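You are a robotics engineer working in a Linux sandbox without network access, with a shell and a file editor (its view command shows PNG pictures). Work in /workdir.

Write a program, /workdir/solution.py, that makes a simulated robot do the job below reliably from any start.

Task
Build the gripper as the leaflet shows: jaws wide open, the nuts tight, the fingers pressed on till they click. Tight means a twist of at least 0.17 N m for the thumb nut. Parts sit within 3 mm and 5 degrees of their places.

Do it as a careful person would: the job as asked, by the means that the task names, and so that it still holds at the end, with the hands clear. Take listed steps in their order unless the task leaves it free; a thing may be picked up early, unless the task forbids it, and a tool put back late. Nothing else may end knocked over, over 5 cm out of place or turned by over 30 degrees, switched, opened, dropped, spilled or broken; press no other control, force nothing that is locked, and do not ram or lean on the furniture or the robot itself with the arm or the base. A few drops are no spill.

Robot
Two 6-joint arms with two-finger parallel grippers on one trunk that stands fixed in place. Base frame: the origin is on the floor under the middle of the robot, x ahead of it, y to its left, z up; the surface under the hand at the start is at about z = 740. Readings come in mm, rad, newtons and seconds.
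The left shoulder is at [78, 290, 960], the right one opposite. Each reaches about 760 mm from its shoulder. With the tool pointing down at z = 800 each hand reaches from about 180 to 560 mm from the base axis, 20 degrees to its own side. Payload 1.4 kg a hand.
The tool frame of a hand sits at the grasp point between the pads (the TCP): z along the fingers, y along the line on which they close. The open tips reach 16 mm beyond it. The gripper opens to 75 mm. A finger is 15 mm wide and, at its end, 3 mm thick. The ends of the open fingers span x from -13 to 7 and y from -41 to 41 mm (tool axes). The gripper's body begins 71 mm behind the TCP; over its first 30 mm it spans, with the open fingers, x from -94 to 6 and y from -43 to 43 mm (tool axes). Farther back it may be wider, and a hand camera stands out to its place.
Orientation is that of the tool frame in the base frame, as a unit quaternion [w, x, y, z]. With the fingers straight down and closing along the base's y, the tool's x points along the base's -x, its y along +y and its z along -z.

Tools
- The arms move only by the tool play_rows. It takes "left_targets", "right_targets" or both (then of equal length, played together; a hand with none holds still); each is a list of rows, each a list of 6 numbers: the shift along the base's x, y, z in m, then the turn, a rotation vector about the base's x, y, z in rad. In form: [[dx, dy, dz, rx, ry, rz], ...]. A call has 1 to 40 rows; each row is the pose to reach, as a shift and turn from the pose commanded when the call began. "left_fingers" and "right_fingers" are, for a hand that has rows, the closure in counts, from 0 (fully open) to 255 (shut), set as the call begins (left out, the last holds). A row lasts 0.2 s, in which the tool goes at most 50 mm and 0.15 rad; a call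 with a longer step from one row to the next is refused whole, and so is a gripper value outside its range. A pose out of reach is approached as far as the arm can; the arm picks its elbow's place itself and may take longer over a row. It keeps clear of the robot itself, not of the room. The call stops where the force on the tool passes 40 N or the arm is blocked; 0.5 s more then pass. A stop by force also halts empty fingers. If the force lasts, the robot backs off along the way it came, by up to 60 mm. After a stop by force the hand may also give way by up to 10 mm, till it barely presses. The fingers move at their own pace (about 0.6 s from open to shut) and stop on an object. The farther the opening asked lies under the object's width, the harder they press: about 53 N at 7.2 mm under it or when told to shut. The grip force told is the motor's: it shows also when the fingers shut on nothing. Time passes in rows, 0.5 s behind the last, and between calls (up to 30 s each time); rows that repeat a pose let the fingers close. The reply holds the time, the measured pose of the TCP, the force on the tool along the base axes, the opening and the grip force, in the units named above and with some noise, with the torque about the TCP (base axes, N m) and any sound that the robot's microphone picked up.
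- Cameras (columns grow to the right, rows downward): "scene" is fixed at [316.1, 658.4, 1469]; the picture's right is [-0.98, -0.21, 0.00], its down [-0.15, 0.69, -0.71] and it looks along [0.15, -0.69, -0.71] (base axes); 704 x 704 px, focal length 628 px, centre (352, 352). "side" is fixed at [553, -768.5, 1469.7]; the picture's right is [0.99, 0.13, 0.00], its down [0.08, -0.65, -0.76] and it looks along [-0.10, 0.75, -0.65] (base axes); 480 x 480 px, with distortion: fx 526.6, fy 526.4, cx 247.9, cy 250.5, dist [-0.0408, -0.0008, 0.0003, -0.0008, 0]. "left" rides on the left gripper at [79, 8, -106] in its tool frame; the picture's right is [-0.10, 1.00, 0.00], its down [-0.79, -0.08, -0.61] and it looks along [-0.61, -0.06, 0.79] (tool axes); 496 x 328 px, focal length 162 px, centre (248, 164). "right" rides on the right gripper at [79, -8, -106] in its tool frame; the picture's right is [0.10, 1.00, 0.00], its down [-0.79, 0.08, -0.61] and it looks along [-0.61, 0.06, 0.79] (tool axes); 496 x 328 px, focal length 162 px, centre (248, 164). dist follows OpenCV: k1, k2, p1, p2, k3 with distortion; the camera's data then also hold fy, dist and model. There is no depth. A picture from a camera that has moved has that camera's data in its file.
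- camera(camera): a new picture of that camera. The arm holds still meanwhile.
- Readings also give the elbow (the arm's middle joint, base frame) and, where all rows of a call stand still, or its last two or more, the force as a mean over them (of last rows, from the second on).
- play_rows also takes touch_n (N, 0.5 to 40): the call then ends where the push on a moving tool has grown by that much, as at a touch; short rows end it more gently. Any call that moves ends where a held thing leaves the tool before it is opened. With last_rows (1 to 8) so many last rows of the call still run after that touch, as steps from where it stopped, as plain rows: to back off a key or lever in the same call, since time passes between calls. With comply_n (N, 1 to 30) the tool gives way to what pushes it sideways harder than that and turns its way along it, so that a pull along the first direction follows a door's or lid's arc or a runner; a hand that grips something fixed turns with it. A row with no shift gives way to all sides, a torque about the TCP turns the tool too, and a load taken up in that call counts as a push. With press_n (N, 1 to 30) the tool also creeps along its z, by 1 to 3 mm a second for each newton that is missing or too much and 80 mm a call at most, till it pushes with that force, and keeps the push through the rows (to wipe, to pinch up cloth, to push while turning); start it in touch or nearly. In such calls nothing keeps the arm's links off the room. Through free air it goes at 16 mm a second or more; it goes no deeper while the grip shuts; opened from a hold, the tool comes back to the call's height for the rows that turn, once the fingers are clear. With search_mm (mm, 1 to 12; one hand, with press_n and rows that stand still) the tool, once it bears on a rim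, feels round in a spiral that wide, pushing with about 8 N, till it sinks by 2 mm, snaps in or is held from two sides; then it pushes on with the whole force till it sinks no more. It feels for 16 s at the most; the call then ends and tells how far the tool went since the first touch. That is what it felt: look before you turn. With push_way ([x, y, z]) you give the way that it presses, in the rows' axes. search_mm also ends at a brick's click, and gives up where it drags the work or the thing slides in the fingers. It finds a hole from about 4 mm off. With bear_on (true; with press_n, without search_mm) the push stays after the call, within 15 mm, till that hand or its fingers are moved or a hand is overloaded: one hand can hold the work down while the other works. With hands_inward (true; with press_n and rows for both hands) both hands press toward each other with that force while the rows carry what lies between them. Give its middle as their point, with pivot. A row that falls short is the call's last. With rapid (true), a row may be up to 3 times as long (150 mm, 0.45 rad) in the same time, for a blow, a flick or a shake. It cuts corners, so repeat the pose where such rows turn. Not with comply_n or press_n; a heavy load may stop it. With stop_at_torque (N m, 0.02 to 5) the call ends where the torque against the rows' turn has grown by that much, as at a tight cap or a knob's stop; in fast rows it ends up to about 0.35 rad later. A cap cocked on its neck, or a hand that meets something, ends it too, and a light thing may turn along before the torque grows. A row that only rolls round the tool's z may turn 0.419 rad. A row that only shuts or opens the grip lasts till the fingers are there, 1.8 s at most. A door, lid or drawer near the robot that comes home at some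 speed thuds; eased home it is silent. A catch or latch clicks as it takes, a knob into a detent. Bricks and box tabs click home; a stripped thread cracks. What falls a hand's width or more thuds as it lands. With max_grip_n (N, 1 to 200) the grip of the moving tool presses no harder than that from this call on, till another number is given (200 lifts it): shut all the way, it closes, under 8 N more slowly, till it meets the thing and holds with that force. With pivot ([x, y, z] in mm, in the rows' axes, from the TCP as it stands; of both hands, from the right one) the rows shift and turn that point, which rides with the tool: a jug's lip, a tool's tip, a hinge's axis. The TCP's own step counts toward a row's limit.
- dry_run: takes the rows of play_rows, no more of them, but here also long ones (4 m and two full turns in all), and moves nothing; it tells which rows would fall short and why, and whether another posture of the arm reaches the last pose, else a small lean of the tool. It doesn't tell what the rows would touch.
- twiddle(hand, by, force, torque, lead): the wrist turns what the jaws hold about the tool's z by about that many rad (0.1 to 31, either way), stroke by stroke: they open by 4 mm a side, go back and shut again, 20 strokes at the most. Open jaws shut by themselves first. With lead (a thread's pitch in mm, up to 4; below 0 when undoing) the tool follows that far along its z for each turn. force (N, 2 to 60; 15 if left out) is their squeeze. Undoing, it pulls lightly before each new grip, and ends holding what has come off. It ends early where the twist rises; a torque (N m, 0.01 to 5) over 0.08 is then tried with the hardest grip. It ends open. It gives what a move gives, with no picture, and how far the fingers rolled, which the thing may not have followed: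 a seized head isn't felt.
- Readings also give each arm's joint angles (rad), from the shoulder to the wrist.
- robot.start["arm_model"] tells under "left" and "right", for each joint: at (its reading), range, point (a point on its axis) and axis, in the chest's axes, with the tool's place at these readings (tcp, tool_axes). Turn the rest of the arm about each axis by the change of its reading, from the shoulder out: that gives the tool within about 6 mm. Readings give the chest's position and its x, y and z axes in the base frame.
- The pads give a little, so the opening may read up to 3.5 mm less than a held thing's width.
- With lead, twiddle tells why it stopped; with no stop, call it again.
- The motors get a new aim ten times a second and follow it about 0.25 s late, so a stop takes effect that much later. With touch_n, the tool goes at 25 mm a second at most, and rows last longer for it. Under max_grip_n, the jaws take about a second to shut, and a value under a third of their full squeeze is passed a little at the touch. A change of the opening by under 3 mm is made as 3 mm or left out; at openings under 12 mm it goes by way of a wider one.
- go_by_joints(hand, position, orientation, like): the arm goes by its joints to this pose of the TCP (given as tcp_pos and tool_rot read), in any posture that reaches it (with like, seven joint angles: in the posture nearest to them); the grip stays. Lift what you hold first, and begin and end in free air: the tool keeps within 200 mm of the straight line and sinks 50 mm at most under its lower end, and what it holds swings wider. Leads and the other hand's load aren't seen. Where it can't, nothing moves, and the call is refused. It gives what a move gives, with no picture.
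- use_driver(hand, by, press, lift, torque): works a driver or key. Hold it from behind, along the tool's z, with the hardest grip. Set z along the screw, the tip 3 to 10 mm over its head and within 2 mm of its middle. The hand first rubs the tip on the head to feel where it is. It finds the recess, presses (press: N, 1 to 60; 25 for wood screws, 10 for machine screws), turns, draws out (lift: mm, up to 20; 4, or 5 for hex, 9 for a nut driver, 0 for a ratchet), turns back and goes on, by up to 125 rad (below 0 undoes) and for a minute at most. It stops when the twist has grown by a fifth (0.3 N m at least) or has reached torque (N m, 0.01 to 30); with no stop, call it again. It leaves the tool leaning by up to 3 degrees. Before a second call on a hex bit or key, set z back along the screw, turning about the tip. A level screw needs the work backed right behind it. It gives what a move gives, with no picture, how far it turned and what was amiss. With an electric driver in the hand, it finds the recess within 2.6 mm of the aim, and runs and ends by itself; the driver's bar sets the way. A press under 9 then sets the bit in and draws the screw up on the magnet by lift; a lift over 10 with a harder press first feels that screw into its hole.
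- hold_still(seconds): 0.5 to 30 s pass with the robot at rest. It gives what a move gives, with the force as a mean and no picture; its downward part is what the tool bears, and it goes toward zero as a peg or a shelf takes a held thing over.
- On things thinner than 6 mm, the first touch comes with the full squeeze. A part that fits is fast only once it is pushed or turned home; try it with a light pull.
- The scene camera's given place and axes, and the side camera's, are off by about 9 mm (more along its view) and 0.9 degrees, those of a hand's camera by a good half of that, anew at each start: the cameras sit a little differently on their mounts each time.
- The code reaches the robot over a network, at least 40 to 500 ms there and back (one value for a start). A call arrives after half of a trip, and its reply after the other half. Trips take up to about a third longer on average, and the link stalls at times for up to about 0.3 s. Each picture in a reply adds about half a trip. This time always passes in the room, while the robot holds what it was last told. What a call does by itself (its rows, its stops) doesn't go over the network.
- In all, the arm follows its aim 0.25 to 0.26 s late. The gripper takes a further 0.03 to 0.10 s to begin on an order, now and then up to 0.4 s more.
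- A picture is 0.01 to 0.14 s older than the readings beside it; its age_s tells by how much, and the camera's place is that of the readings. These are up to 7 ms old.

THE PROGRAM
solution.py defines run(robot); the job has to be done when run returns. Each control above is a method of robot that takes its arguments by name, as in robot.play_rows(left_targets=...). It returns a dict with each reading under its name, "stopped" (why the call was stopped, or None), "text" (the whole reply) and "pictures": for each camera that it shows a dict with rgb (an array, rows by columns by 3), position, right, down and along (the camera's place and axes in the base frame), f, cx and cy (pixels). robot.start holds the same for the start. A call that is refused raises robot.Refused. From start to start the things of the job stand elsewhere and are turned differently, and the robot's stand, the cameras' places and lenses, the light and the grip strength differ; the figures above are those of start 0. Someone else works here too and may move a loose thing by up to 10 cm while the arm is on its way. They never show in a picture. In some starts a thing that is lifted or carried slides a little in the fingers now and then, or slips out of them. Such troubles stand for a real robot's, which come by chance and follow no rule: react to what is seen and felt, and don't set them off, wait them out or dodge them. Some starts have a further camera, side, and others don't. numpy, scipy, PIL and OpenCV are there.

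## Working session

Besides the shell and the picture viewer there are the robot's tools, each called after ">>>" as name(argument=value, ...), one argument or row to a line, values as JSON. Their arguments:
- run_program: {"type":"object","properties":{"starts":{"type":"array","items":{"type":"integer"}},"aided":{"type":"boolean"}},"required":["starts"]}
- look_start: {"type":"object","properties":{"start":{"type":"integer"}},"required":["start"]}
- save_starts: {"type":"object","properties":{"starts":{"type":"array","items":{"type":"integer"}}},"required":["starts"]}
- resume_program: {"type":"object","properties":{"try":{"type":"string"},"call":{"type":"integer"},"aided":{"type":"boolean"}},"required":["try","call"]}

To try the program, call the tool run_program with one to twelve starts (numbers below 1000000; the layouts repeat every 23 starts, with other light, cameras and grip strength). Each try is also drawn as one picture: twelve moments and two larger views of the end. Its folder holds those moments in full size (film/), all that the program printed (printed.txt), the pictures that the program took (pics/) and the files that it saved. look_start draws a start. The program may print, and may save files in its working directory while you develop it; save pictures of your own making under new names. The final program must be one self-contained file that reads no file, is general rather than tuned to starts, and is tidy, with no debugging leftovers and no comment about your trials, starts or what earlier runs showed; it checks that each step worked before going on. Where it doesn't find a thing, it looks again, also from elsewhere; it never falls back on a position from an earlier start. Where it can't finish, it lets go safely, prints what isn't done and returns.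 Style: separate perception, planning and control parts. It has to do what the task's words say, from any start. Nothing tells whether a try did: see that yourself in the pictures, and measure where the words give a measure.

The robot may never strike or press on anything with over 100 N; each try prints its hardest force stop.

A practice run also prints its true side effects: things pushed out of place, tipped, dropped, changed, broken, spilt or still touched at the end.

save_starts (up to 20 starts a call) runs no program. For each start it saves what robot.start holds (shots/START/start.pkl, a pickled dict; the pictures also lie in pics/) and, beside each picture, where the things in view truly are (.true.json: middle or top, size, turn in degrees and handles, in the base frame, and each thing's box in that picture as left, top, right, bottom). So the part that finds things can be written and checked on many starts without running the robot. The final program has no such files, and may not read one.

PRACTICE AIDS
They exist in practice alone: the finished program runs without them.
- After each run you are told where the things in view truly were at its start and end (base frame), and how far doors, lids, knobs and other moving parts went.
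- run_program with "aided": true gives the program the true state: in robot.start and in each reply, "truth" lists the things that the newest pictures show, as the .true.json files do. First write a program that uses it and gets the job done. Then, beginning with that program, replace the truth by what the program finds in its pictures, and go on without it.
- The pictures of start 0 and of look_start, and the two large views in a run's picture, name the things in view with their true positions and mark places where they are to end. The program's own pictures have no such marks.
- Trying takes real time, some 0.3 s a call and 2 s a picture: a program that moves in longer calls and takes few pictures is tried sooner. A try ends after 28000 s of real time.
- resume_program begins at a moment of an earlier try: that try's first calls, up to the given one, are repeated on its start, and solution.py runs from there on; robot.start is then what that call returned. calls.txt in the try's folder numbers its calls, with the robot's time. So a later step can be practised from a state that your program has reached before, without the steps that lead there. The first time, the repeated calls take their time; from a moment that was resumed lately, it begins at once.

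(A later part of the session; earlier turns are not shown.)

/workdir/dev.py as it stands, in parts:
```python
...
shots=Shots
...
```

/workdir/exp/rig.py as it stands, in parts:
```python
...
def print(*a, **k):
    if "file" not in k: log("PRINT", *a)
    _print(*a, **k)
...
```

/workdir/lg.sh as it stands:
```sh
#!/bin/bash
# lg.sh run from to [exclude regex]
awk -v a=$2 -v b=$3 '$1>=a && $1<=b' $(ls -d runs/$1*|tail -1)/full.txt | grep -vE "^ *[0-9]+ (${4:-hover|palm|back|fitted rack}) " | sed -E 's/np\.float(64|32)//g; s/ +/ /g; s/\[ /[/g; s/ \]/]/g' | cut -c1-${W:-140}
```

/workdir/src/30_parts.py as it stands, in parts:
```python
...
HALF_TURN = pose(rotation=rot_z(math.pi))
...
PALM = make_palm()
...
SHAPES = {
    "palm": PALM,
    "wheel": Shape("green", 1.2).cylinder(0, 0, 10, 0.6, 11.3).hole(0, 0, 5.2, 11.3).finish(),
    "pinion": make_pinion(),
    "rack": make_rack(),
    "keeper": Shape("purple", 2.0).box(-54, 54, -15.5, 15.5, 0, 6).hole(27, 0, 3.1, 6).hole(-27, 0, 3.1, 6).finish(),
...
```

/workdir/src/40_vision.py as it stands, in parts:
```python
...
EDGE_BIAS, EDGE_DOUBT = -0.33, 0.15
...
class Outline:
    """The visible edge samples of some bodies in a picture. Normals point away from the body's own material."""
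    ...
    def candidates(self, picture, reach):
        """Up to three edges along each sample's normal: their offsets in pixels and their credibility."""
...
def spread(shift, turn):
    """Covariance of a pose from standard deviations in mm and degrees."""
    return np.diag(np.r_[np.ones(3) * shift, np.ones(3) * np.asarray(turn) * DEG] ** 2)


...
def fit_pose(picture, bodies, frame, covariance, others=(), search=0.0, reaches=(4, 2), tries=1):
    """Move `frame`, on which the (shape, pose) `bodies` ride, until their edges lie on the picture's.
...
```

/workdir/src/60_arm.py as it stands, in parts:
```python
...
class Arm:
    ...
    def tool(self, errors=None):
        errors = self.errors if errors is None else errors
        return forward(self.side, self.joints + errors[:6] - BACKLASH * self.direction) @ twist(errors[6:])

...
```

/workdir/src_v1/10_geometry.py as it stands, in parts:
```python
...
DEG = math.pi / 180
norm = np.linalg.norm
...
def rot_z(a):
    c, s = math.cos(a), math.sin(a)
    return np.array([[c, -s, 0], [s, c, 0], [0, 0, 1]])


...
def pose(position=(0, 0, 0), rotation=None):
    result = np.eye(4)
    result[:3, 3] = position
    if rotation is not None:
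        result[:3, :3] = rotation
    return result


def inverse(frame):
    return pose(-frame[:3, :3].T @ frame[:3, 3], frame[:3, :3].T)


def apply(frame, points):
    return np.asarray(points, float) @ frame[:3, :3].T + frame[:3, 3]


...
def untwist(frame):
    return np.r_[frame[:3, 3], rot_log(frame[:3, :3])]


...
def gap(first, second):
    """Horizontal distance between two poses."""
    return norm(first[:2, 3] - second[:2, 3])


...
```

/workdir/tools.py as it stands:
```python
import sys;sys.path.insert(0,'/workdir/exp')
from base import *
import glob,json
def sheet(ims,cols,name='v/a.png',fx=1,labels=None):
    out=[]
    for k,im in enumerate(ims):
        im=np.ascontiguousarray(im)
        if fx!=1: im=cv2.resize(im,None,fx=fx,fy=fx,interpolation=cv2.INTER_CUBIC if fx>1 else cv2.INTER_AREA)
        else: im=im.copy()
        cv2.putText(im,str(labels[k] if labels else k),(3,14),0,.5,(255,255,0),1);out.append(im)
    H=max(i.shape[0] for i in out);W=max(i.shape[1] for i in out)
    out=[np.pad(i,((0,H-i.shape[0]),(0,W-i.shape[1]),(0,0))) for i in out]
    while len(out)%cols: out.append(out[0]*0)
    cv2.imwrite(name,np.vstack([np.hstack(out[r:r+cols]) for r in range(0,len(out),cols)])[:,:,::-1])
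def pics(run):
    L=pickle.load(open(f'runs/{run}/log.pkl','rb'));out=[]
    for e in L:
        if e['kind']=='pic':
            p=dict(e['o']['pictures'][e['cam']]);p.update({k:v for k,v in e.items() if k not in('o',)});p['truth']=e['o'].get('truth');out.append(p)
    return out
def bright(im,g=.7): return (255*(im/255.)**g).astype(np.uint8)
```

```bash
cd /workdir && for r in 0 3 7 22; do echo "== $r"; grep -E "^ *[0-9]+ palm " runs/018_start$r/full.txt | awk '{printf "%s:%s(%s) ", $1,$4,$5}' | fold -w 220; echo; done
```

```text
== 0
17:0.98(447) 21:0.97(433) 27:0.95(422) 31:0.98(398) 35:0.96(413) 38:0.98(402) 49:0.97(393) 53:0.98(445) 59:0.97(428) 64:0.98(379) 66:1.0(398) 68:0.97(383) 111:0.97(416) 149:0.98(459) 153:1.0(524) 159:0.98(504) 163:0.96(4
09) 166:1.0(410) 168:0.99(410) 178:0.99(499) 182:0.97(451) 188:0.99(494) 193:0.91(400) 195:0.93(390) 198:0.97(404) 213:0.99(474) 245:0.98(464) 249:1.0(524) 255:0.97(504) 259:0.99(403) 262:0.99(409) 264:1.0(408) 274:0.99(
497) 278:0.98(469) 284:0.99(502) 288:0.98(457) 292:0.92(402) 296:0.98(449) 319:0.98(287) 328:0.97(527) 349:0.97(403) 358:0.97(537) 376:0.97(433) 384:0.96(571) 407:0.94(656) 416:0.95(767) 475:0.95(667) 478:0.95(662) 487:0
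.96(835) 525:0.87(560) 533:0.89(599) 549:0.87(467) 553:0.83(439) 564:0.85(653) 595:0.88(403) 598:0.87(382) 607:0.88(489) 630:0.84(221) 639:0.88(223) 657:0.93(202) 661:0.91(205) 671:0.84(261) 683:0.88(252) 761:0.92(252) 8
37:0.85(250) 883:0.87(275) 907:0.71(180) 910:0.73(177) 914:0.65(179) 925:0.87(314) 934:0.73(225) 1012:0.72(224) 1088:0.7(212) 1134:0.72(224) 1159:0.88(233) 1162:0.8(216) 1173:0.91(178) 1188:0.81(265) 1266:0.86(264) 1345:
0.85(262) 1391:0.92(356) 1396:0.86(213) 1407:0.85(192) 1412:0.88(252) 1423:0.91(247) 1474:0.71(218) 1477:0.76(207) 1481:0.78(210) 1491:0.85(246) 1501:0.75(291) 1576:0.75(292) 1653:0.75(287) 1696:0.88(222) 
== 3
21:0.98(520) 25:0.96(512) 32:0.98(452) 36:0.99(430) 39:0.99(431) 43:0.98(414) 54:0.97(455) 59:0.95(436) 65:0.98(506) 70:0.93(422) 73:0.94(400) 77:0.96(421) 109:0.98(303) 120:0.94(518) 141:0.92(451) 152:0.91(632) 180:0.91
(416) 191:0.88(652) 213:0.9(482) 224:0.9(578) 285:0.91(661) 296:0.88(870) 321:0.85(573) 332:0.8(730) 391:0.87(450) 396:0.79(442) 411:0.8(651) 438:0.76(410) 449:0.77(483) 498:0.72(234) 502:0.76(200) 506:0.7(216) 511:0.69(
213) 515:0.72(214) 526:0.73(274) 601:0.68(154) 612:0.67(156) 624:0.63(154) 642:0.68(269) 655:0.65(218) 735:0.73(211) 820:0.66(214) 871:0.68(173) 912:0.67(291) 916:0.67(281) 920:0.68(284) 925:0.68(287) 929:0.67(285) 933:0
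.7(281) 938:0.69(281) 972:0.67(281) 976:0.66(295) 988:0.6(216) 998:0.78(355) 1081:0.76(355) 1164:0.73(354) 1215:0.73(273) 1332:0.67(287) 1342:0.68(284) 1362:0.73(205) 1369:0.71(195) 1397:0.76(190) 1410:0.75(144) 1493:0.7
5(139) 1575:0.74(137) 1623:0.77(209) 1685:0.74(258) 1696:0.76(256) 1708:0.76(250) 1720:0.76(253) 1730:0.74(256) 1734:0.75(256) 1738:0.78(259) 
== 7
20:0.97(461) 25:0.97(411) 32:0.97(508) 38:0.9(421) 41:0.89(416) 44:0.9(414) 56:0.96(389) 60:0.98(421) 66:0.97(446) 70:0.99(397) 73:0.99(407) 76:0.98(390) 96:0.96(453) 134:0.97(541) 139:0.97(472) 145:0.99(456) 151:0.98(40
7) 154:0.98(405) 157:0.98(405) 169:0.97(487) 173:0.97(525) 180:0.98(447) 210:0.98(324) 220:0.97(525) 243:0.97(479) 254:0.94(567) 276:0.94(588) 287:0.94(728) 312:0.92(474) 324:0.92(553) 346:0.9(638) 356:0.93(802) 381:0.94
(694) 386:0.96(650) 390:0.95(614) 394:0.94(628) 399:0.94(632) 404:0.94(618) 408:0.95(667) 440:0.89(617) 451:0.87(682) 483:0.88(377) 498:0.89(453) 531:0.8(432) 542:0.86(475) 574:0.86(257) 585:0.86(286) 678:0.73(149) 688:0
.72(149) 692:0.68(152) 697:0.75(152) 701:0.72(146) 706:0.78(151) 710:0.67(151) 747:0.65(148) 751:0.74(145) 755:0.66(150) 759:0.74(152) 763:0.68(151) 768:0.69(144) 772:0.68(151) 809:0.84(243) 825:0.7(143) 839:0.92(249) 86
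2:0.87(260) 886:0.92(246) 910:0.91(252) 933:0.93(245) 957:0.89(246) 980:0.91(246) 1004:0.92(244) 
== 22
16:0.92(514) 19:0.96(495) 25:1.0(523) 29:0.98(403) 32:0.99(407) 34:0.99(402) 45:0.98(498) 50:0.96(485) 55:0.97(453) 58:0.98(403) 65:0.93(415) 73:0.97(410) 91:0.98(392) 117:0.94(481) 120:0.98(487) 126:0.97(509) 130:0.99(4
08) 132:0.98(411) 135:0.97(416) 145:0.97(486) 149:0.99(510) 155:0.97(477) 158:0.98(410) 160:0.99(404) 164:0.98(395) 186:0.97(314) 195:0.98(524) 216:0.95(393) 224:0.96(583) 247:0.96(560) 256:0.97(679) 290:0.96(631) 299:0.
97(803) 320:0.91(635) 328:0.96(735) 352:0.96(462) 360:0.96(739) 416:0.84(533) 420:0.84(525) 431:0.85(666) 443:0.92(657) 454:0.88(655) 472:0.88(407) 480:0.9(471) 507:0.89(234) 515:0.93(270) 536:0.66(133) 539:0.72(137) 543
:0.65(131) 553:0.94(355) 562:0.74(170) 635:0.75(165) 707:0.78(161) 753:0.86(196) 772:0.94(188) 775:0.95(197) 786:0.94(236) 799:0.92(351) 873:0.88(341) 947:0.88(339) 991:0.87(287) 1016:0.77(203) 1019:0.79(202) 1030:0.97(2
48) 1039:0.8(237) 1114:0.76(233) 1188:0.79(233) 1235:0.94(189) 1264:0.95(225) 1267:0.94(216) 1277:0.87(273) 1286:0.89(244) 1360:0.92(244) 1432:0.91(245) 1475:0.87(181) 1522:0.79(135) 1540:0.82(143) 1630:0.9(157) 1642:0.8
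2(130) 1665:0.77(127) 1668:0.69(118) 1671:0.74(119) 1675:0.74(115) 1678:0.76(119) 1682:0.76(119) 1685:0.71(117) 1701:0.75(142) 1719:0.77(145) 1722:0.76(146) 1738:0.67(148) 1742:0.71(156) 1756:0.8(135) 
```

```bash
cd /workdir && cat > t35.py <<'E'
from dev import *
def agree_img(p,bodies,others,box=None,fx=5):
    o=Outline(p,bodies,others,True)
    pl,sc=o.candidates(p,2)
    ok=((np.abs(pl-EDGE_BIAS*o.contour[:,None])<0.8)&(sc>0.25)).any(1)
    px=o.pixels;H,W=p.free.shape
    x0,y0=np.clip(px.min(0)-10,0,None).astype(int);x1,y1=np.clip(px.max(0)+10,0,[W,H]).astype(int)
    fx=780/max(x1-x0,y1-y0)
    im=cv2.resize(bright(p.rgb[y0:y1,x0:x1],.7),None,fx=fx,fy=fx,interpolation=cv2.INTER_CUBIC)
    for q,c,k in zip(px,o.contour,ok):
        u=((q-[x0,y0]+.5)*fx-.5)*16
        cv2.circle(im,(int(u[0]),int(u[1])),24 if c else 14,((0,255,0) if k else (255,0,0)) if c else ((0,255,255) if k else (255,0,255)),-1,cv2.LINE_AA,4)
    return im
if __name__=='__main__':
  ims=[]
  for r,i in (('018_start3',53),('018_start3',57),('018_start7',66),('018_start22',108)):
    s=shots(r)[i];p=s['pic'];B=s['B'];palm=B[0][1]
    near=[(sh,f) for sh,f in B if gap(f,palm)<80]
    firm=[(sh,inverse(palm)@f) for sh,f in near if sh in (PALM,SHAPES['wheel'],SHAPES['keeper'])]
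    rest=[(sh,f) for sh,f in near if sh not in (PALM,SHAPES['wheel'],SHAPES['keeper'])]
    fit=fit_pose(p,firm,palm,spread(3,1),rest,search=10,reaches=(5,3,2),tries=2)
    print(r,i,s['tag'],fit.agreement,fit.samples,untwist(inverse(palm)@fit.pose)*(1,1,1,57,57,57))
    ims.append(agree_img(p,[(sh,fit.pose@f) for sh,f in firm],rest))
  sheet(ims,2)
E
python3 t35.py
```

```text
018_start3 53 nopalm 0.5704057279236276 419 [0.021 0.399 2.288 0.435 0.666 0.076]
018_start3 57 both 0.6377952755905512 381 [-0.243  0.74   1.337  0.589  0.548 -0.094]
018_start7 66 part 0.7010526315789474 475 [-3.135  0.991 -3.301  0.083  0.676  0.298]
018_start22 108 both 0.8395061728395061 405 [-0.508  0.197  0.007 -0.351 -0.162 -0.321]
```

View /workdir/v/a.png

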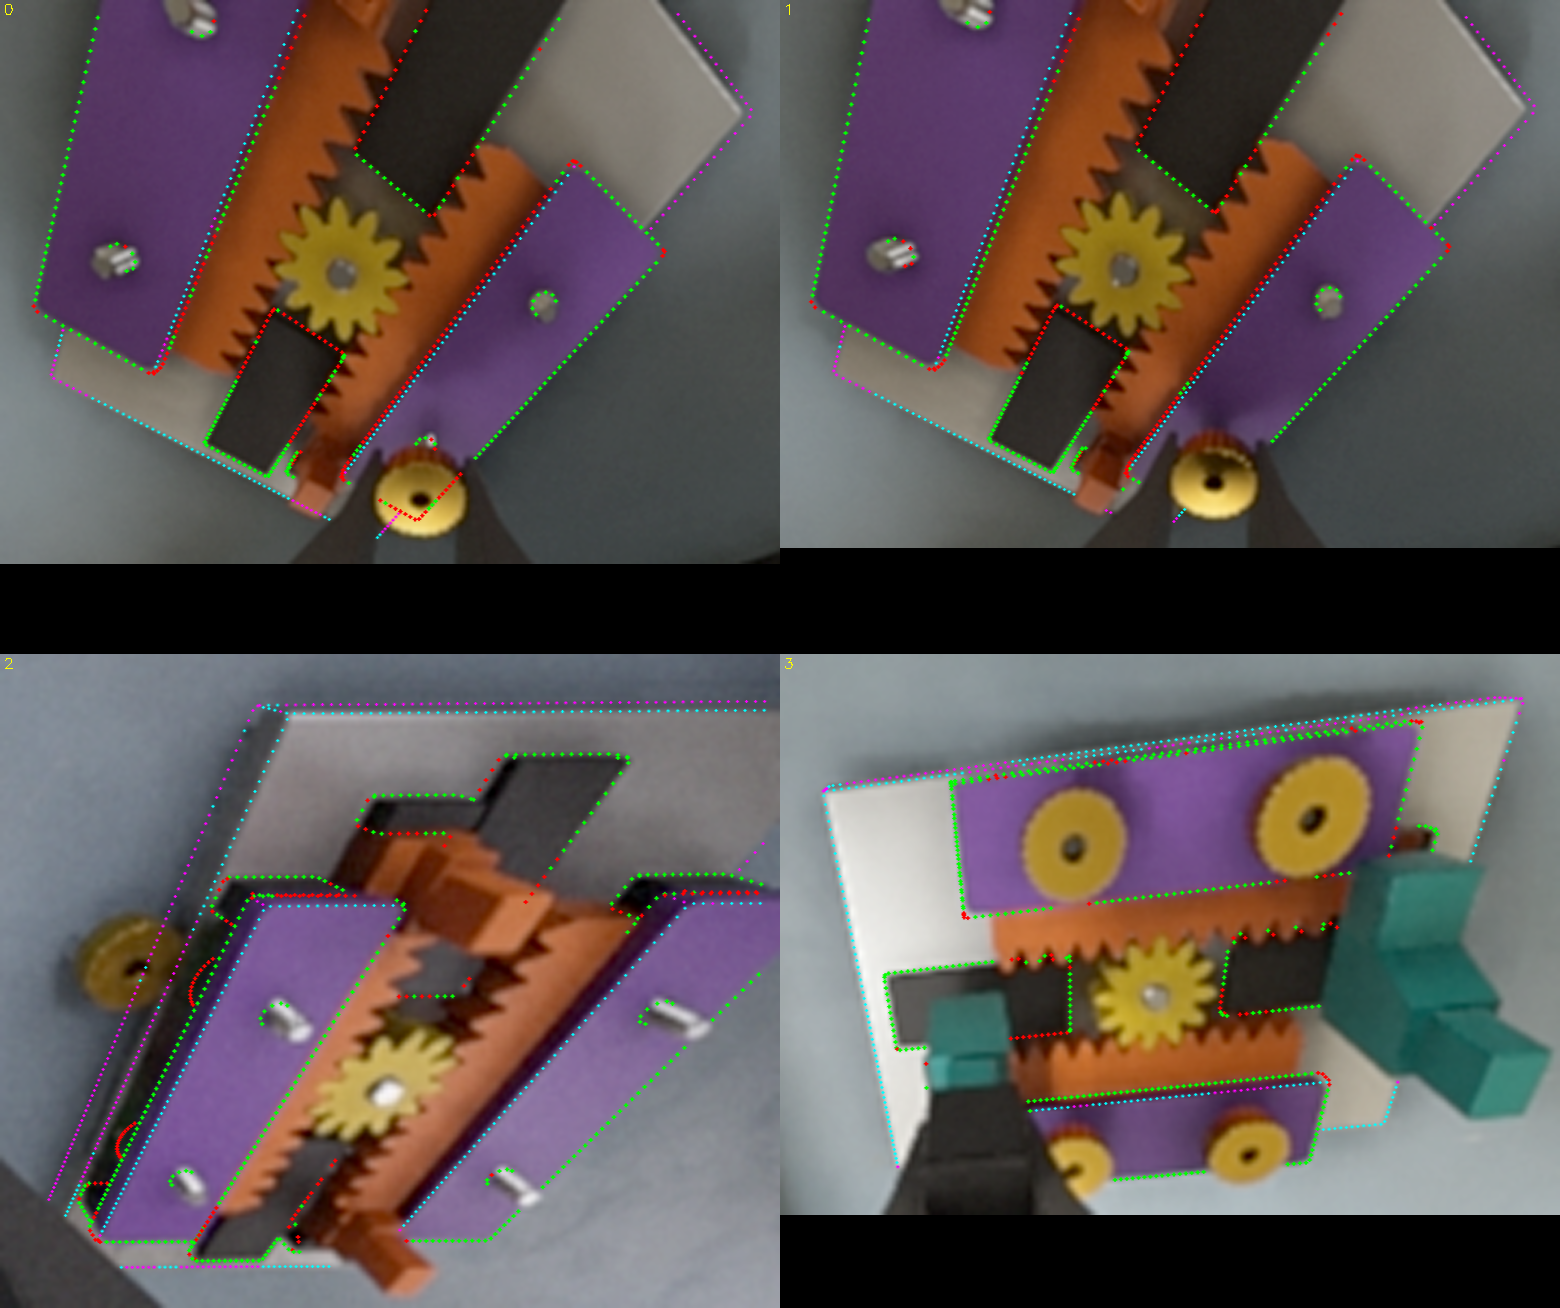

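```bash
cd /workdir && cat > t36.py <<'E'
from dev import *
S=shots('018_start3')
for t in S.S[57]['truth']: print(t)
E
python3 t36.py; ./lg.sh 018_start3 470 660 "hover|back|fitted|pic|stroke"
```

```text
{'name': 'gripper palm', 'centre': [346.0, 68.0, 760.0], 'size': [176.0, 124.0, 40.0], 'yaw': 115.0, 'tilt': 0, 'foot_top_z': [740.0, 780.0]}
{'name': 'pinion', 'centre': [346.0, 68.0, 758.0], 'size': [35.0, 35.0, 12.0], 'yaw': -153.0, 'tilt': 0, 'foot_top_z': [752.0, 764.0]}
{'name': 'toothed rack', 'centre': [321.0, 66.0, 769.0], 'size': [112.0, 24.0, 35.0], 'yaw': -65.0, 'tilt': 0, 'foot_top_z': [752.0, 787.0]}
{'name': 'finger pad', 'centre': [468.0, 259.0, 753.0], 'size': [20.0, 24.0, 27.0], 'yaw': 78.0, 'tilt': 0, 'foot_top_z': [740.0, 767.0]}
{'name': 'keeper strip', 'centre': [304.0, 48.0, 768.0], 'size': [108.0, 31.0, 6.0], 'yaw': -65.0, 'tilt': 0, 'foot_top_z': [765.0, 771.0]}
{'name': 'toothed rack', 'centre': [372.0, 71.0, 769.0], 'size': [112.0, 24.0, 35.0], 'yaw': 115.0, 'tilt': 0, 'foot_top_z': [752.0, 787.0]}
{'name': 'finger pad', 'centre': [579.0, 27.0, 753.0], 'size': [20.0, 24.0, 27.0], 'yaw': -158.0, 'tilt': 0, 'foot_top_z': [740.0, 767.0]}
{'name': 'keeper strip', 'centre': [389.0, 87.0, 768.0], 'size': [108.0, 31.0, 6.0], 'yaw': -65.0, 'tilt': 0, 'foot_top_z': [765.0, 771.0]}
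{'name': 'guide wheel', 'centre': [315.0, 24.0, 758.0], 'size': [20.0, 20.0, 12.0], 'yaw': 14.0, 'tilt': 0, 'foot_top_z': [752.0, 764.0]}
{'name': 'guide wheel', 'centre': [293.0, 72.0, 758.0], 'size': [20.0, 20.0, 12.0], 'yaw': 173.0, 'tilt': 0, 'foot_top_z': [752.0, 764.0]}
{'name': 'guide wheel', 'centre': [377.0, 112.0, 758.0], 'size': [20.0, 20.0, 12.0], 'yaw': -80.0, 'tilt': 0, 'foot_top_z': [752.0, 764.0]}
{'name': 'guide wheel', 'centre': [400.0, 63.0, 758.0], 'size': [20.0, 20.0, 12.0], 'yaw': 122.0, 'tilt': 0, 'foot_top_z': [752.0, 764.0]}
{'name': 'gripper finger', 'centre': [539.0, 130.0, 750.0], 'size': [20.0, 42.0, 61.0], 'yaw': 27.0, 'tilt': 90, 'foot_top_z': [740.0, 760.0]}
{'name': 'gripper finger', 'centre': [681.0, 36.0, 750.0], 'size': [20.0, 42.0, 61.0], 'yaw': -164.0, 'tilt': 90, 'foot_top_z': [740.0, 760.0]}
{'name': 'thumb nut', 'centre': [628.0, -380.0, 747.0], 'size': [24.0, 24.0, 14.0], 'yaw': 79.0, 'tilt': 0, 'foot_top_z': [740.0, 754.0]}
{'name': 'thumb nut', 'centre': [292.0, 71.0, 787.0], 'size': [24.0, 24.0, 14.0], 'yaw': 161.0, 'tilt': 3, 'foot_top_z': [779.0, 795.0]}
 479 part keeper 0.93 148 [-5.7 -0.5 -2.8 -0.7 0.3 -0.2]
 484 landed 9.33 [-0.9 -1.6 -2.7] [0.2 0.1 1.1]
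 487 landed 9.0 [-0.5 -1.8 -2.5] [0.8 0.6 0.6]
 490 landed 7.87 [0.1 0.1 -1.4] [-1. 0.1 0.6]
 492 closed 29.4 31
 498 palm right 0.72 234 [0.5 -0.34 -0.31 0.01 -0.14 0.09]
 498 load 0.84 124 [-0.3 -0. 0.9 -0.1 1.1 -0.1]
 502 peck [-3.2 1.9 14.1 0.3 1. -0.4] [1.5 1.4 9.9]
 502 palm right 0.76 200 [0.66 -0.31 -0.41 -0.23 -0.53 -0.01]
 502 load 0.84 124 [-0.05 -0.03 -0.05 -0.05 0.21 -0.05]
 502 seen [-3. 1.7 14.1 0.6 1.6 -0.2]
 506 peck [-0.2 -0.7 14.7 -0.3 0.2 -0.1] [-0.2 1.4 6.6]
 506 palm right 0.7 216 [0.94 0.35 -0.76 0.07 -0.56 0.11]
 506 load 0.87 124 [0.05 0.02 -0.02 -0.04 0.13 -0.02]
 506 seen [-0.6 -1.1 15.4 -0.5 0.4 -0.2]
 511 peck [-1.3 -0.6 15.3 -0.2 0.4 -0.5] [1.2 1.7 8.9]
 511 palm right 0.69 213 [0.91 0.05 -0.45 -0.08 -0.73 -0.02]
 511 load 0.86 124 [-0.03 -0.01 0.01 -0.03 0.08 -0.01]
 511 seen [-1. -0.4 14.9 0.1 0.7 -0.3]
 515 peck [0.2 1.6 15. -0.1 0.5 -0.1] [-0.3 0.9 7.3]
 515 palm right 0.72 214 [1. 0.3 -0.5 -0. -0.5 0.1]
 515 load 0.81 124 [-0.04 -0.01 0.06 -0.02 0.03 0.02]
 515 seen [-0.1 1.4 15. -0.1 0.3 -0.2]
 519 peck [1.2 -0.3 4.7 -0. -0.1 0.] [0.2 0. 1.7]
 521 lowered 6 [-0.58 0.26 -0.04 -0.23 -0.03 0.13] [0.3 1.1 8.7]
 526 palm right 0.73 274 [-0.3 -1.1 0.3 0.4 0.2 0.1]
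 526 -- checkpoint 200 ['nut'] cpu 47
 526 == nut right 0.01 tilt [0, 0] 24 [251.4 -151.5 740.] [289. 72.2 770.7]
 532 missed nut [265.9 -83.6 747.] 0.88 60 (0.0, 0.0)
 532 part nut 0.68 90 [-7.6 0.5 -0.9 0.1 -0. -0.]
 538 landed 0.12 [2.9 1.4 -0.] [0.2 0.6 12.6]
 541 landed -0.0 [2.5 1.1 -0.] [0.9 0.9 11.6]
 545 landed 0.16 [4.7 1.2 -0.] [-0.2 0.3 11.1]
 548 landed 0.15 [2. 0.8 -0.] [0.1 -1.3 10.1]
 550 closed 22.4 24
 557 PRINT Trouble with the nut: the palm is not seen
 557 -- checkpoint 210 ['nut'] cpu 56
 576 load 0.91 54 [1.4 0. 0.3 0. -0.5 -0.]
 580 put [0. 0.2 -4.7 0. -0.1 -0.1] [0.6 0.9 3.6]
 583 -- checkpoint 217 ['nut'] cpu 57
 583 == nut right 0.0 tilt [0, 0] 24 [440. -294.8 740.] [289. 72.2 770.7]
 586 part nut 0.99 89 [-0.5 -0.3 -3. -0.1 -0.1 0.]
 590 landed -0.79 [1.5 -0.3 -0.] [-0.1 -0.2 6.]
 592 closed 22.4 24
 601 palm right 0.68 154 [0.72 0.03 0.72 0.06 -0. 0.05]
 601 load 0.94 52 [-0.6 -0.01 -0.21 -0.01 -0.94 0.]
 612 peck [-1. 2.1 8.4 -0.1 0.6 -0.1] [-0.3 -0.5 6.2]
 612 palm right 0.67 156 [0.27 0.31 -0.21 0.34 -0.15 -0.08]
 612 load 0.89 54 [0.07 -0.02 -0.12 -0.02 -0.7 0.]
 612 seen [-0.6 2. 9.1 -0. 0.1 -0.]
 624 peck [-0.4 0.7 9.2 -0.1 0.5 -0.1] [-0.7 -0.6 6.2]
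 624 palm right 0.63 154 [-0.4 0.4 3. 0.4 0.2 -0.]
 624 load 0.71 52 [-0.39 0.02 -0.02 0.01 0.29 -0.]
 624 slid? 0.87 55 [-4.4 0.2 2.4 0. 15.8 -0.]
 624 seen [2.6 1.9 3.1 -8.1 13.8 -0.1]
 638 first turn [0.4 -0.3 -1.3 17.9 -14.1 172.2] [2.8 2. 3.3] [0.2 -0.12 0.02]
 642 palm right 0.68 269 [1.2 -0.3 -0.4 -0.4 -0.8 0.1]
 642 -- checkpoint 233 ['nut'] cpu 80
 655 palm left 0.65 218 [0.4 -0.18 -0.89 -0.41 -0.34 0.01]
```

```bash
cd /workdir && for r in 0 3 7 22; do echo "== $r"; grep -E "slid\?|STOP|PRINT|REPLAN| == " runs/018_start$r/full.txt | sed -E 's/np\.float(64|32)//g; s/ +/ /g; s/\[ /[/g; s/ \]/]/g' | grep -v "torque against" | cut -c1-125; done
```

```text
== 0
 106 == palm left 2.22 tilt [25, 25] 8 [577.6 63.1 740.] [345. -40. 740.]
 205 == palm left 0.0 tilt [0, 0] 8 [334.2 -29.1 740.] [345. -40. 740.]
 301 == wheel left 0.0 tilt [0, 0] 20 [372.8 48.2 740.] [343.8 12.4 752.]
 328 == wheel right 0.04 tilt [0, 0] 20 [466.5 -168.5 740.] [298.1 -68.2 752.]
 358 == wheel right 0.78 tilt [15, 15] 20 [584.7 -335.1 740.] [390.4 -14.8 752.]
 376 slid? 0.94 47 [-4.6 -0. -3.2 0. -1.6 -0.]
 384 == wheel right 2.84 tilt [25, 25] 20 [605.4 -74.1 740.] [344.5 -95.1 752.]
 390 REPLAN
 390 == wheel right 2.97 tilt [30, 30] 20 [610.5 -66.4 740.] [344.5 -95.1 752.]
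 416 == pinion left 6.9 tilt [45, 45] 34 [695.1 76. 740.] [440. 335. 740.]
 458 == pinion left 0.0 tilt [0, 0] 34 [443.4 334.8 740.] [344.3 -41.2 752.]
 487 == rack left 2.57 tilt [0, 0] 24 [552.1 261. 740.] [380. 170. 740.]
 510 == rack left 0.27 tilt [5, 5] 9.6 [378.6 169.9 740.] [363.7 -24.5 752.]
 533 == rack left 0.23 tilt [5, 5] 9.6 [574.7 193.3 740.] [324.6 -59.1 752.]
 564 == keeper right 1.02 tilt [0, 0] 31 [519.8 -188.3 749.] [321.2 -82.1 764.7]
 607 == keeper right 2.2 tilt [10, 10] 31 [584.5 -198.5 749.] [367.3 -1.7 764.7]
 639 == nut right 0.0 tilt [0, 0] 24 [471.7 -296.3 740.] [343.8 11.6 770.7]
 661 slid? 0.74 62 [-5.9 -0. 4.4 0. 20.5 0.]
 867 STOP 351 play_rows stopped in row 21 (left hand): the torque grew by the amount asked; the commanded pose is now the mea
 883 == nut right 0.0 tilt [0, 0] 24 [463.7 -111.8 740.] [297.9 -68.7 770.7]
1117 STOP 427 play_rows stopped in row 20 (right hand): the torque grew by the amount asked; the commanded pose is now the me
1134 == nut left 0.08 tilt [0, 0] 24 [428.3 41.3 740.] [390.9 -15.1 770.7]
1375 STOP 503 play_rows stopped in row 24 (right hand): the torque grew by the amount asked; the commanded pose is now the me
1423 == nut right 4.27 tilt [35, 35] 24 [666.3 -120.9 740.] [440. -295. 740.]
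1445 STOP 542 play_rows stopped in row 8 (right hand): the force on the tool passed its limit at 40 N (the readings are from 
1445 PRINT Trouble with the nut: stopped in row 8 (right hand): the force on the tool passed its limit at 40 N (the readings 
1457 == nut right 0.0 tilt [0, 0] 24 [441.6 -294.8 740.] [344.8 -94.9 770.7]
1681 STOP 613 play_rows stopped in row 21 (right hand): the torque grew by the amount asked; the commanded pose is now the me
1696 == finger left 8.57 tilt [45, 45] 16 [399.3 263.8 750.] [425. 305. 740.]
1714 STOP 629 play_rows stopped in row 11 (left hand): the force on the tool passed its limit at 40 N (the readings are from 
1714 PRINT Trouble with the finger: stopped in row 11 (left hand): the force on the tool passed its limit at 40 N (the readin
1722 == finger left 8.58 tilt [45, 45] 16 [399.5 266.8 750.] [395. 170. 740.]
1743 STOP 641 play_rows stopped in row 2 (left hand): the force on the tool passed its limit at 40 N (the readings are from a
1743 PRINT Trouble with the finger: the jaws did not shut on the finger as they should
1751 == finger left 8.59 tilt [45, 45] 16 [399.5 266.8 750.] [395. 170. 740.]
1764 STOP 650 play_rows stopped in row 12 (left hand): the force on the tool passed its limit at 40 N (the readings are from 
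1764 PRINT Trouble with the finger: stopped in row 12 (left hand): the force on the tool passed its limit at 40 N (the readin
1772 == finger left 8.59 tilt [45, 45] 16 [399.5 266.8 750.] [395. 170. 740.]
1783 STOP 658 play_rows stopped in row 11 (left hand): the force on the tool passed its limit at 40 N (the readings are from 
1783 PRINT Trouble with the finger: stopped in row 11 (left hand): the force on the tool passed its limit at 40 N (the readin
1791 == finger left 8.59 tilt [45, 45] 16 [399.5 266.7 750.] [395. 170. 740.]
1808 STOP 668 play_rows stopped in row 12 (left hand): the force on the tool passed its limit at 40 N (the readings are from 
1808 PRINT Trouble with the finger: stopped in row 12 (left hand): the force on the tool passed its limit at 40 N (the readin
1816 PRINT Not done: finger, pad
== 3
 84 == wheel right 0.03 tilt [0, 0] 20 [360.8 -96. 740.] [313.1 25. 752.]
 120 == wheel right 0.21 tilt [5, 5] 20 [470.6 -7.4 740.] [289.1 73.3 752.]
 152 == wheel right 0.68 tilt [5, 5] 20 [528.6 -56.2 740.] [395.9 63. 752.]
 191 == wheel right 2.96 tilt [30, 30] 20 [655. -193.1 740.] [373.3 111.7 752.]
 213 slid? 0.9 49 [-10.1 -0. -4.1 0. -3.2 -0.]
 224 == pinion right 6.65 tilt [45, 45] 34 [676. -49.7 740.] [395. -175. 740.]
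 265 == pinion right 0.07 tilt [0, 0] 34 [402.7 -171.6 740.] [342.4 68. 752.]
 296 == rack left 0.03 tilt [0, 0] 9.6 [372.1 434.2 740.] [368.2 70.5 752.]
 332 == rack left 2.07 tilt [15, 15] 11.6 [614.6 253.6 740.] [440. 350. 740.]
 372 == rack left 0.05 tilt [0, 0] 9.6 [440.8 351.5 740.] [317.5 64.9 752.]
 411 == keeper right 0.96 tilt [0, 0] 31 [490.3 -179.3 749.] [300.1 47.7 764.7]
 449 == keeper right 1.36 tilt [10, 10] 31 [556.5 -192.6 749.] [384.1 86.3 764.7]
 456 REPLAN
 456 PRINT Trouble with the keeper: the keeper cannot be reached
 468 == keeper right 1.46 tilt [10, 10] 31 [565.9 -190.7 749.] [384.1 86.3 764.7]
 526 == nut right 0.01 tilt [0, 0] 24 [251.4 -151.5 740.] [289. 72.2 770.7]
 557 PRINT Trouble with the nut: the palm is not seen
 583 == nut right 0.0 tilt [0, 0] 24 [440. -294.8 740.] [289. 72.2 770.7]
 624 slid? 0.87 55 [-4.4 0.2 2.4 0. 15.8 -0.]
 852 STOP 281 play_rows stopped in row 21 (left hand): the torque grew by the amount asked; the commanded pose is now the mea
 871 == nut left 1.98 tilt [0, 0] 24 [256.8 -80.3 740.] [395.8 61.2 770.7]
 878 PRINT Trouble with the nut: the nut is not where it was
 887 == nut left 0.0 tilt [0, 0] 24 [265.3 -75.8 740.] [395.8 61.2 770.7]
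 938 PRINT Trouble with the nut: the nut did not enter
 955 == nut left 0.0 tilt [0, 0] 24 [408.1 170.8 740.] [395.4 61.7 770.7]
1195 STOP 385 play_rows stopped in row 21 (left hand): the torque grew by the amount asked; the commanded pose is now the mea
1215 == nut right 0.0 tilt [0, 0] 24 [486.8 -379.5 740.] [311.3 23.1 770.7]
1244 PRINT Trouble with the nut: the palm is not seen
1270 == nut right 0.0 tilt [0, 0] 24 [440. -295. 740.] [311.3 23.1 770.7]
1288 PRINT Trouble with the nut: the palm is not seen
1314 == nut right 0.0 tilt [0, 0] 24 [440.1 -294.6 740.] [311.3 23.1 770.7]
1605 STOP 501 play_rows stopped in row 21 (left hand): the torque grew by the amount asked; the commanded pose is now the mea
1623 == nut right 1.83 tilt [20, 20] 24 [606.7 -384. 740.] [470. -10. 740.]
1658 == nut left 0.26 tilt [0, 0] 24 [469. -11.1 740.] [372.6 111.3 770.7]
1720 slid? 0.41 56 [-2.5 -0.1 -4.3 -0. 1.9 0.]
1730 slid? 0.41 56 [-2.3 -0. -4.7 -0. 2.4 0.]
1738 slid? 0.76 63 [-6.1 -0. 4.7 -0. 16.9 0.]
1738 PRINT Trouble with the nut: the nut did not enter
1744 PRINT Not done: nut, finger, pad
== 7
 84 == palm right 0.13 tilt [0, 0] 8 [505.8 -119.6 740.] [330. 40. 740.]
 188 == wheel right 0.0 tilt [0, 0] 20 [434.6 -424.9 740.] [315.7 -16.7 752.]
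 220 == wheel right 0.02 tilt [0, 0] 20 [433.9 -506.6 740.] [292.1 73.1 752.]
 254 == wheel right 0.09 tilt [5, 5] 20 [529.8 -455.6 740.] [367.3 -2. 752.]
 287 == wheel right 2.0 tilt [25, 25] 20 [603.4 -87.9 740.] [344.2 87.9 752.]
 293 REPLAN
 293 == wheel right 2.89 tilt [30, 30] 20 [618.2 -77.3 740.] [344.2 87.9 752.]
 324 == pinion right 1.3 tilt [20, 20] 34 [591.5 -458.4 740.] [329.5 35.4 752.]
 356 == rack left 0.06 tilt [0, 0] 9.6 [296.6 175.1 740.] [331.7 61. 752.]
 381 slid? 0.79 253 [-2.5 0.1 14. -0.1 -13.1 0.8]
 408 PRINT Trouble with the rack: the rack did not enter
 425 == rack left 0.15 tilt [0, 0] 9.6 [362.7 183.5 740.] [324.5 22. 752.]
 451 == rack left 1.2 tilt [15, 15] 9.6 [501.4 139.7 740.] [335.8 -27.8 752.]
 498 == keeper right 0.9 tilt [0, 0] 31 [500.7 -318.7 749.] [361.3 -40.7 764.7]
 542 == keeper right 1.23 tilt [0, 0] 31 [573. -314.3 749.] [310.8 40.2 764.7]
 585 == nut right 0.02 tilt [0, 0] 24 [248.8 -475.2 740.] [334.3 -53.2 770.7]
 603 STOP 231 play_rows stopped in row 11 (right hand): the held thing left the tool; the commanded pose is now the measured 
 603 PRINT Trouble with the nut: the nut slipped out
 611 == nut right 22.94 tilt [10, 10] 24 [214.6 -373.7 752.] [440. -301.9 752.]
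 622 REPLAN
 622 == nut right 4.03 tilt [30, 30] 24 [199.6 -356.6 740.] [395. -175. 740.]
 658 == nut right 0.0 tilt [0, 0] 24 [397.2 -174.6 740.] [334.3 -53.2 770.7]
 688 slid? 0.36 66 [-0.9 -0. 1. 0. -1.9 -0.]
 692 slid? 0.36 66 [-1.4 -0.1 2. -0. 3.9 -0.]
 697 slid? 0.38 66 [-1.1 -0.1 1.4 -0. 4.3 -0.]
 701 slid? 0.53 66 [-1.7 -0. 2.2 0. -2.8 -0.]
 706 slid? 0.53 66 [-1.2 -0. 1.4 0. -2.6 -0.]
 710 slid? 0.48 61 [-2.4 -0. 6.2 0. 9.1 -0.]
 710 PRINT Trouble with the nut: the nut did not enter
 729 == nut right 0.0 tilt [0, 0] 24 [440.4 -294.8 740.] [334.6 -51.6 770.7]
 751 slid? 0.46 54 [-1.2 -0. 1.4 0. -2.1 -0.]
 755 slid? 0.4 55 [-1.6 0. 2.1 0. -2.3 0.]
 759 slid? 0.39 54 [-1.1 -0.1 1.4 -0. 3.5 -0.]
 763 slid? 0.4 55 [-1. -0. 1.2 0. -2.1 -0.]
 768 slid? 0.52 54 [-1.4 -0. 1.9 0. -1.6 -0.]
 772 slid? 0.42 55 [-1.5 -0. 1.9 0. -3.4 -0.]
 772 PRINT Trouble with the nut: the nut did not enter
 791 == nut right 0.0 tilt [0, 0] 24 [439.8 -294.5 740.] [287.2 28.3 770.7]
 809 slid? 0.89 56 [-2.1 -0.1 4.7 -0. 3.6 -0.]
 846 PRINT Trouble with the nut: the jaws did not shut on the nut
 869 PRINT Trouble with the nut: the jaws did not shut on the nut
 893 PRINT Trouble with the nut: the jaws did not shut on the nut
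 917 PRINT Trouble with the nut: the jaws did not shut on the nut
 940 PRINT Trouble with the nut: the jaws did not shut on the nut
 963 PRINT Trouble with the nut: the jaws did not shut on the nut
 987 PRINT Trouble with the nut: the jaws did not shut on the nut
1011 PRINT Trouble with the nut: the jaws did not shut on the nut
1016 PRINT Not done: nut, finger, pad
== 22
 79 == palm right 0.05 tilt [0, 0] 8 [314.4 -108.8 740.] [345. 0. 740.]
 169 == wheel right 0.01 tilt [0, 0] 20 [464.7 -380.2 740.] [318.9 -43.6 752.]
 195 == wheel left 0.01 tilt [0, 0] 20 [449.4 152.5 740.] [318.2 49.2 752.]
 224 == wheel right 2.0 tilt [25, 25] 20 [615.3 -175.7 740.] [372.2 -43.2 752.]
 256 == wheel right 2.9 tilt [30, 30] 20 [661.4 -326.2 740.] [371.6 49.3 752.]
 261 PRINT Trouble with the wheel: the wheel is not where it was
 270 == wheel right 0.5 tilt [0, 0] 20 [578.4 -362.4 740.] [371.6 49.3 752.]
 299 == pinion right 2.13 tilt [25, 25] 34 [613.1 -102. 740.] [345.7 3.7 752.]
 320 slid? 0.99 146 [-2.8 -0.2 -7.3 -0. -1. -0.]
 328 == rack right 0.06 tilt [0, 0] 9.6 [503. -93.3 740.] [337.5 -21. 752.]
 360 == rack left 3.3 tilt [25, 25] 11.6 [633.3 255.4 740.] [335. 155. 740.]
 393 slid? 0.91 220 [-3.5 0.2 -4.5 -0.2 -0.3 0.2]
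 399 == rack left 0.09 tilt [0, 0] 9.6 [332.6 156.4 740.] [353.9 28.1 752.]
 454 == keeper right 0.87 tilt [0, 0] 31 [491.4 -202.3 749.] [345.1 -41.7 764.7]
 480 == keeper right 1.01 tilt [5, 5] 31 [548.5 -227.8 749.] [344. 50.8 764.7]
 515 == nut right 0.0 tilt [0, 0] 24 [347.2 -262.2 740.] [318.2 -41.9 770.7]
 736 STOP 298 play_rows stopped in row 21 (right hand): the torque grew by the amount asked; the commanded pose is now the me
 753 == nut right 0.0 tilt [0, 0] 24 [403. -290.6 740.] [317.2 50.7 770.7]
 974 STOP 374 play_rows stopped in row 19 (left hand): the torque grew by the amount asked; the commanded pose is now the mea
 991 == nut right 0.05 tilt [0, 0] 24 [531. -324.5 740.] [372.4 -41.5 770.7]
1019 slid? 0.71 52 [-0.06 -0.08 0.1 -0.01 -0.5 0.]
1217 STOP 449 play_rows stopped in row 22 (right hand): the torque grew by the amount asked; the commanded pose is now the me
1235 == nut left 0.17 tilt [0, 0] 24 [537.3 134.1 740.] [371.4 50.9 770.7]
1460 STOP 526 play_rows stopped in row 21 (left hand): the torque grew by the amount asked; the commanded pose is now the mea
1475 == finger left 8.12 tilt [45, 45] 16 [574.1 317. 750.] [395. 155. 740.]
1498 slid? 0.72 101 [0.5 0. -2.8 0. -0.1 0.1]
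1503 == finger left 0.03 tilt [0, 0] 20 [398.1 153.9 740.] [289.6 -8.1 772.]
1540 == finger left 23.39 tilt [35, 35] 42 [577.1 37.5 750.] [434.7 275. 750.]
1572 slid? 0.56 104 [-9.2 0. 0.8 0.1 -0.8 -0.2]
1577 == finger left 8.42 tilt [35, 55] 16 [434.8 274.4 750.] [395. -175. 740.]
1607 == finger right 0.18 tilt [5, 5] 20 [397.5 -180.2 740.] [399.9 17. 772.]
1642 == pad left 0.04 tilt [0, 0] 20 [405.3 229.4 740.] [289.2 4.4 810.1]
1668 slid? 0.74 43 [-1. -0. 1.4 0. -0.5 -0.]
1671 slid? 0.74 43 [-0.8 0. 1.1 -0. -0.1 0.]
1678 slid? 0.81 43 [-0.8 -0. 1. -0. 0.1 -0.]
1685 slid? 0.73 44 [-0.46 -0.04 0.64 0.01 0.36 -0.02]
1701 == pad left 0.47 tilt [10, 10] 20 [503. 33.3 740.] [400.6 4.8 810.2]
1719 slid? 0.87 39 [-3.5 -0. -0.8 0. -0.9 -0.]
1763 PRINT The gripper is built.
```

```bash
cd /workdir && cat > t36.py <<'E'
from dev import *
NAME={'wheel':'guide wheel','pinion':'pinion','rack':'toothed rack','keeper':'keeper strip','nut':'thumb nut','finger':'gripper finger','pad':'finger pad'}
for r in ('018_start0','018_start3','018_start7','018_start22'):
    S=shots(r);print(r)
    for i,s in enumerate(S.S):
        if s['tag']!='both': continue
        k,f=s['bodies'][-1];seen=s['seen']
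        tp=[t for t in s['truth'] if t['name']=='gripper palm']
        if not tp: continue
        tp=tp[0];P=pose((*tp['centre'][:2],740),rot_z(tp['yaw']*DEG))
        if P[:3,0]@seen[:3,0]<0: P=P@HALF_TURN
        mid=apply(inverse(seen)@f,SHAPES[k].middle)
        c=[(norm(apply(inverse(P),t['centre'])-mid),t) for t in s['truth'] if t['name']==NAME[k]]
        d,t=min(c,key=lambda x:x[0])
        if d>25 or k not in sys.argv[1:]: continue
        rel=inverse(seen)@f
        e=mid-apply(inverse(P),t['centre']);tool=s['hand'][2]
        print(i,round(s['time']),k,'seen',mid,'err(tool axes)',tool[:3,:3].T@seen[:3,:3]@e,'tilt seen',round(math.degrees(math.acos(min(1,rel[2,2])))),'true',t['tilt'])
E
python3 t36.py nut pad
```

```text
018_start0
92 907 nut seen [28.027 47.8   54.204] err(tool axes) [-0.553  1.112  0.783] tilt seen 1 true 1
93 910 nut seen [26.257 47.962 45.967] err(tool axes) [-0.212  0.795  1.037] tilt seen 1 true 1
94 914 nut seen [27.337 46.743 42.711] err(tool axes) [-0.84   0.613  1.308] tilt seen 0 true 0
114 1474 nut seen [-25.964  44.163  55.907] err(tool axes) [ 0.407 -0.232 -0.905] tilt seen 0 true 0
115 1477 nut seen [-24.862  45.597  47.105] err(tool axes) [ 1.162 -0.176 -0.104] tilt seen 0 true 0
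116 1481 nut seen [-27.278  46.47   43.627] err(tool axes) [0.96  0.106 0.37 ] tilt seen 0 true 0
018_start3
56 601 nut seen [26.755 46.286 55.935] err(tool axes) [-1.422  0.162  0.07 ] tilt seen 1 true 2
57 612 nut seen [26.423 48.295 46.785] err(tool axes) [-1.082  0.097  0.179] tilt seen 0 true 3
58 624 nut seen [31.228 49.16  40.468] err(tool axes) [-5.461  0.674  3.342] tilt seen 16 true 0
101 1685 nut seen [ 27.458 -46.158  55.805] err(tool axes) [-0.449 -0.081  0.192] tilt seen 1 true 0
102 1696 nut seen [ 28.436 -44.891  46.11 ] err(tool axes) [-0.948 -0.384  0.862] tilt seen 1 true 1
103 1708 nut seen [ 29.842 -45.916  46.091] err(tool axes) [-0.447  0.145  0.9  ] tilt seen 0 true 1
104 1720 nut seen [ 29.203 -44.833  46.077] err(tool axes) [-0.521 -0.137  0.904] tilt seen 1 true 1
105 1730 nut seen [ 29.142 -44.143  46.168] err(tool axes) [-1.261 -0.288  0.797] tilt seen 0 true 1
106 1734 nut seen [ 29.151 -44.84   46.127] err(tool axes) [-0.479 -0.18   0.859] tilt seen 1 true 1
107 1738 nut seen [ 27.994 -44.077  46.191] err(tool axes) [-0.997  0.228  0.786] tilt seen 0 true 1
018_start7
018_start22
78 1016 nut seen [-26.082  43.898  58.108] err(tool axes) [-0.942  0.041  0.898] tilt seen 1 true 1
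79 1019 nut seen [-26.952  46.477  43.142] err(tool axes) [0.076 1.273 0.86 ] tilt seen 0 true 0
86 1264 nut seen [-26.719 -45.502  58.043] err(tool axes) [-0.288 -0.421  0.957] tilt seen 0 true 0
87 1267 nut seen [-27.743 -46.753  42.737] err(tool axes) [ 0.34  -0.858  1.263] tilt seen 0 true 0
106 1665 pad seen [ 57.452   2.228 114.969] err(tool axes) [ 0.779 -0.507  1.016] tilt seen 2 true 1
107 1668 pad seen [ 55.985  -1.351 103.743] err(tool axes) [ 0.283 -0.96   1.262] tilt seen 0 true 3
108 1671 pad seen [ 55.726  -2.587 105.926] err(tool axes) [ 0.523 -0.696  1.077] tilt seen 1 true 3
109 1675 pad seen [ 54.055  -1.563 105.343] err(tool axes) [ 0.46  -1.048  1.652] tilt seen 1 true 3
110 1678 pad seen [ 57.997  -4.089 105.35 ] err(tool axes) [ 0.061 -0.965  1.624] tilt seen 2 true 3
111 1682 pad seen [ 56.265  -3.891 105.618] err(tool axes) [-0.158 -0.213  1.375] tilt seen 1 true 3
112 1685 pad seen [ 56.328  -0.396 103.168] err(tool axes) [ 0.323 -0.335  1.839] tilt seen 1 true 3
115 1719 pad seen [-53.45    3.604 122.108] err(tool axes) [-1.354 -0.618  1.152] tilt seen 1 true 0
116 1722 pad seen [-54.858   2.277 103.715] err(tool axes) [-1.972 -0.129  1.665] tilt seen 1 true 0
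```

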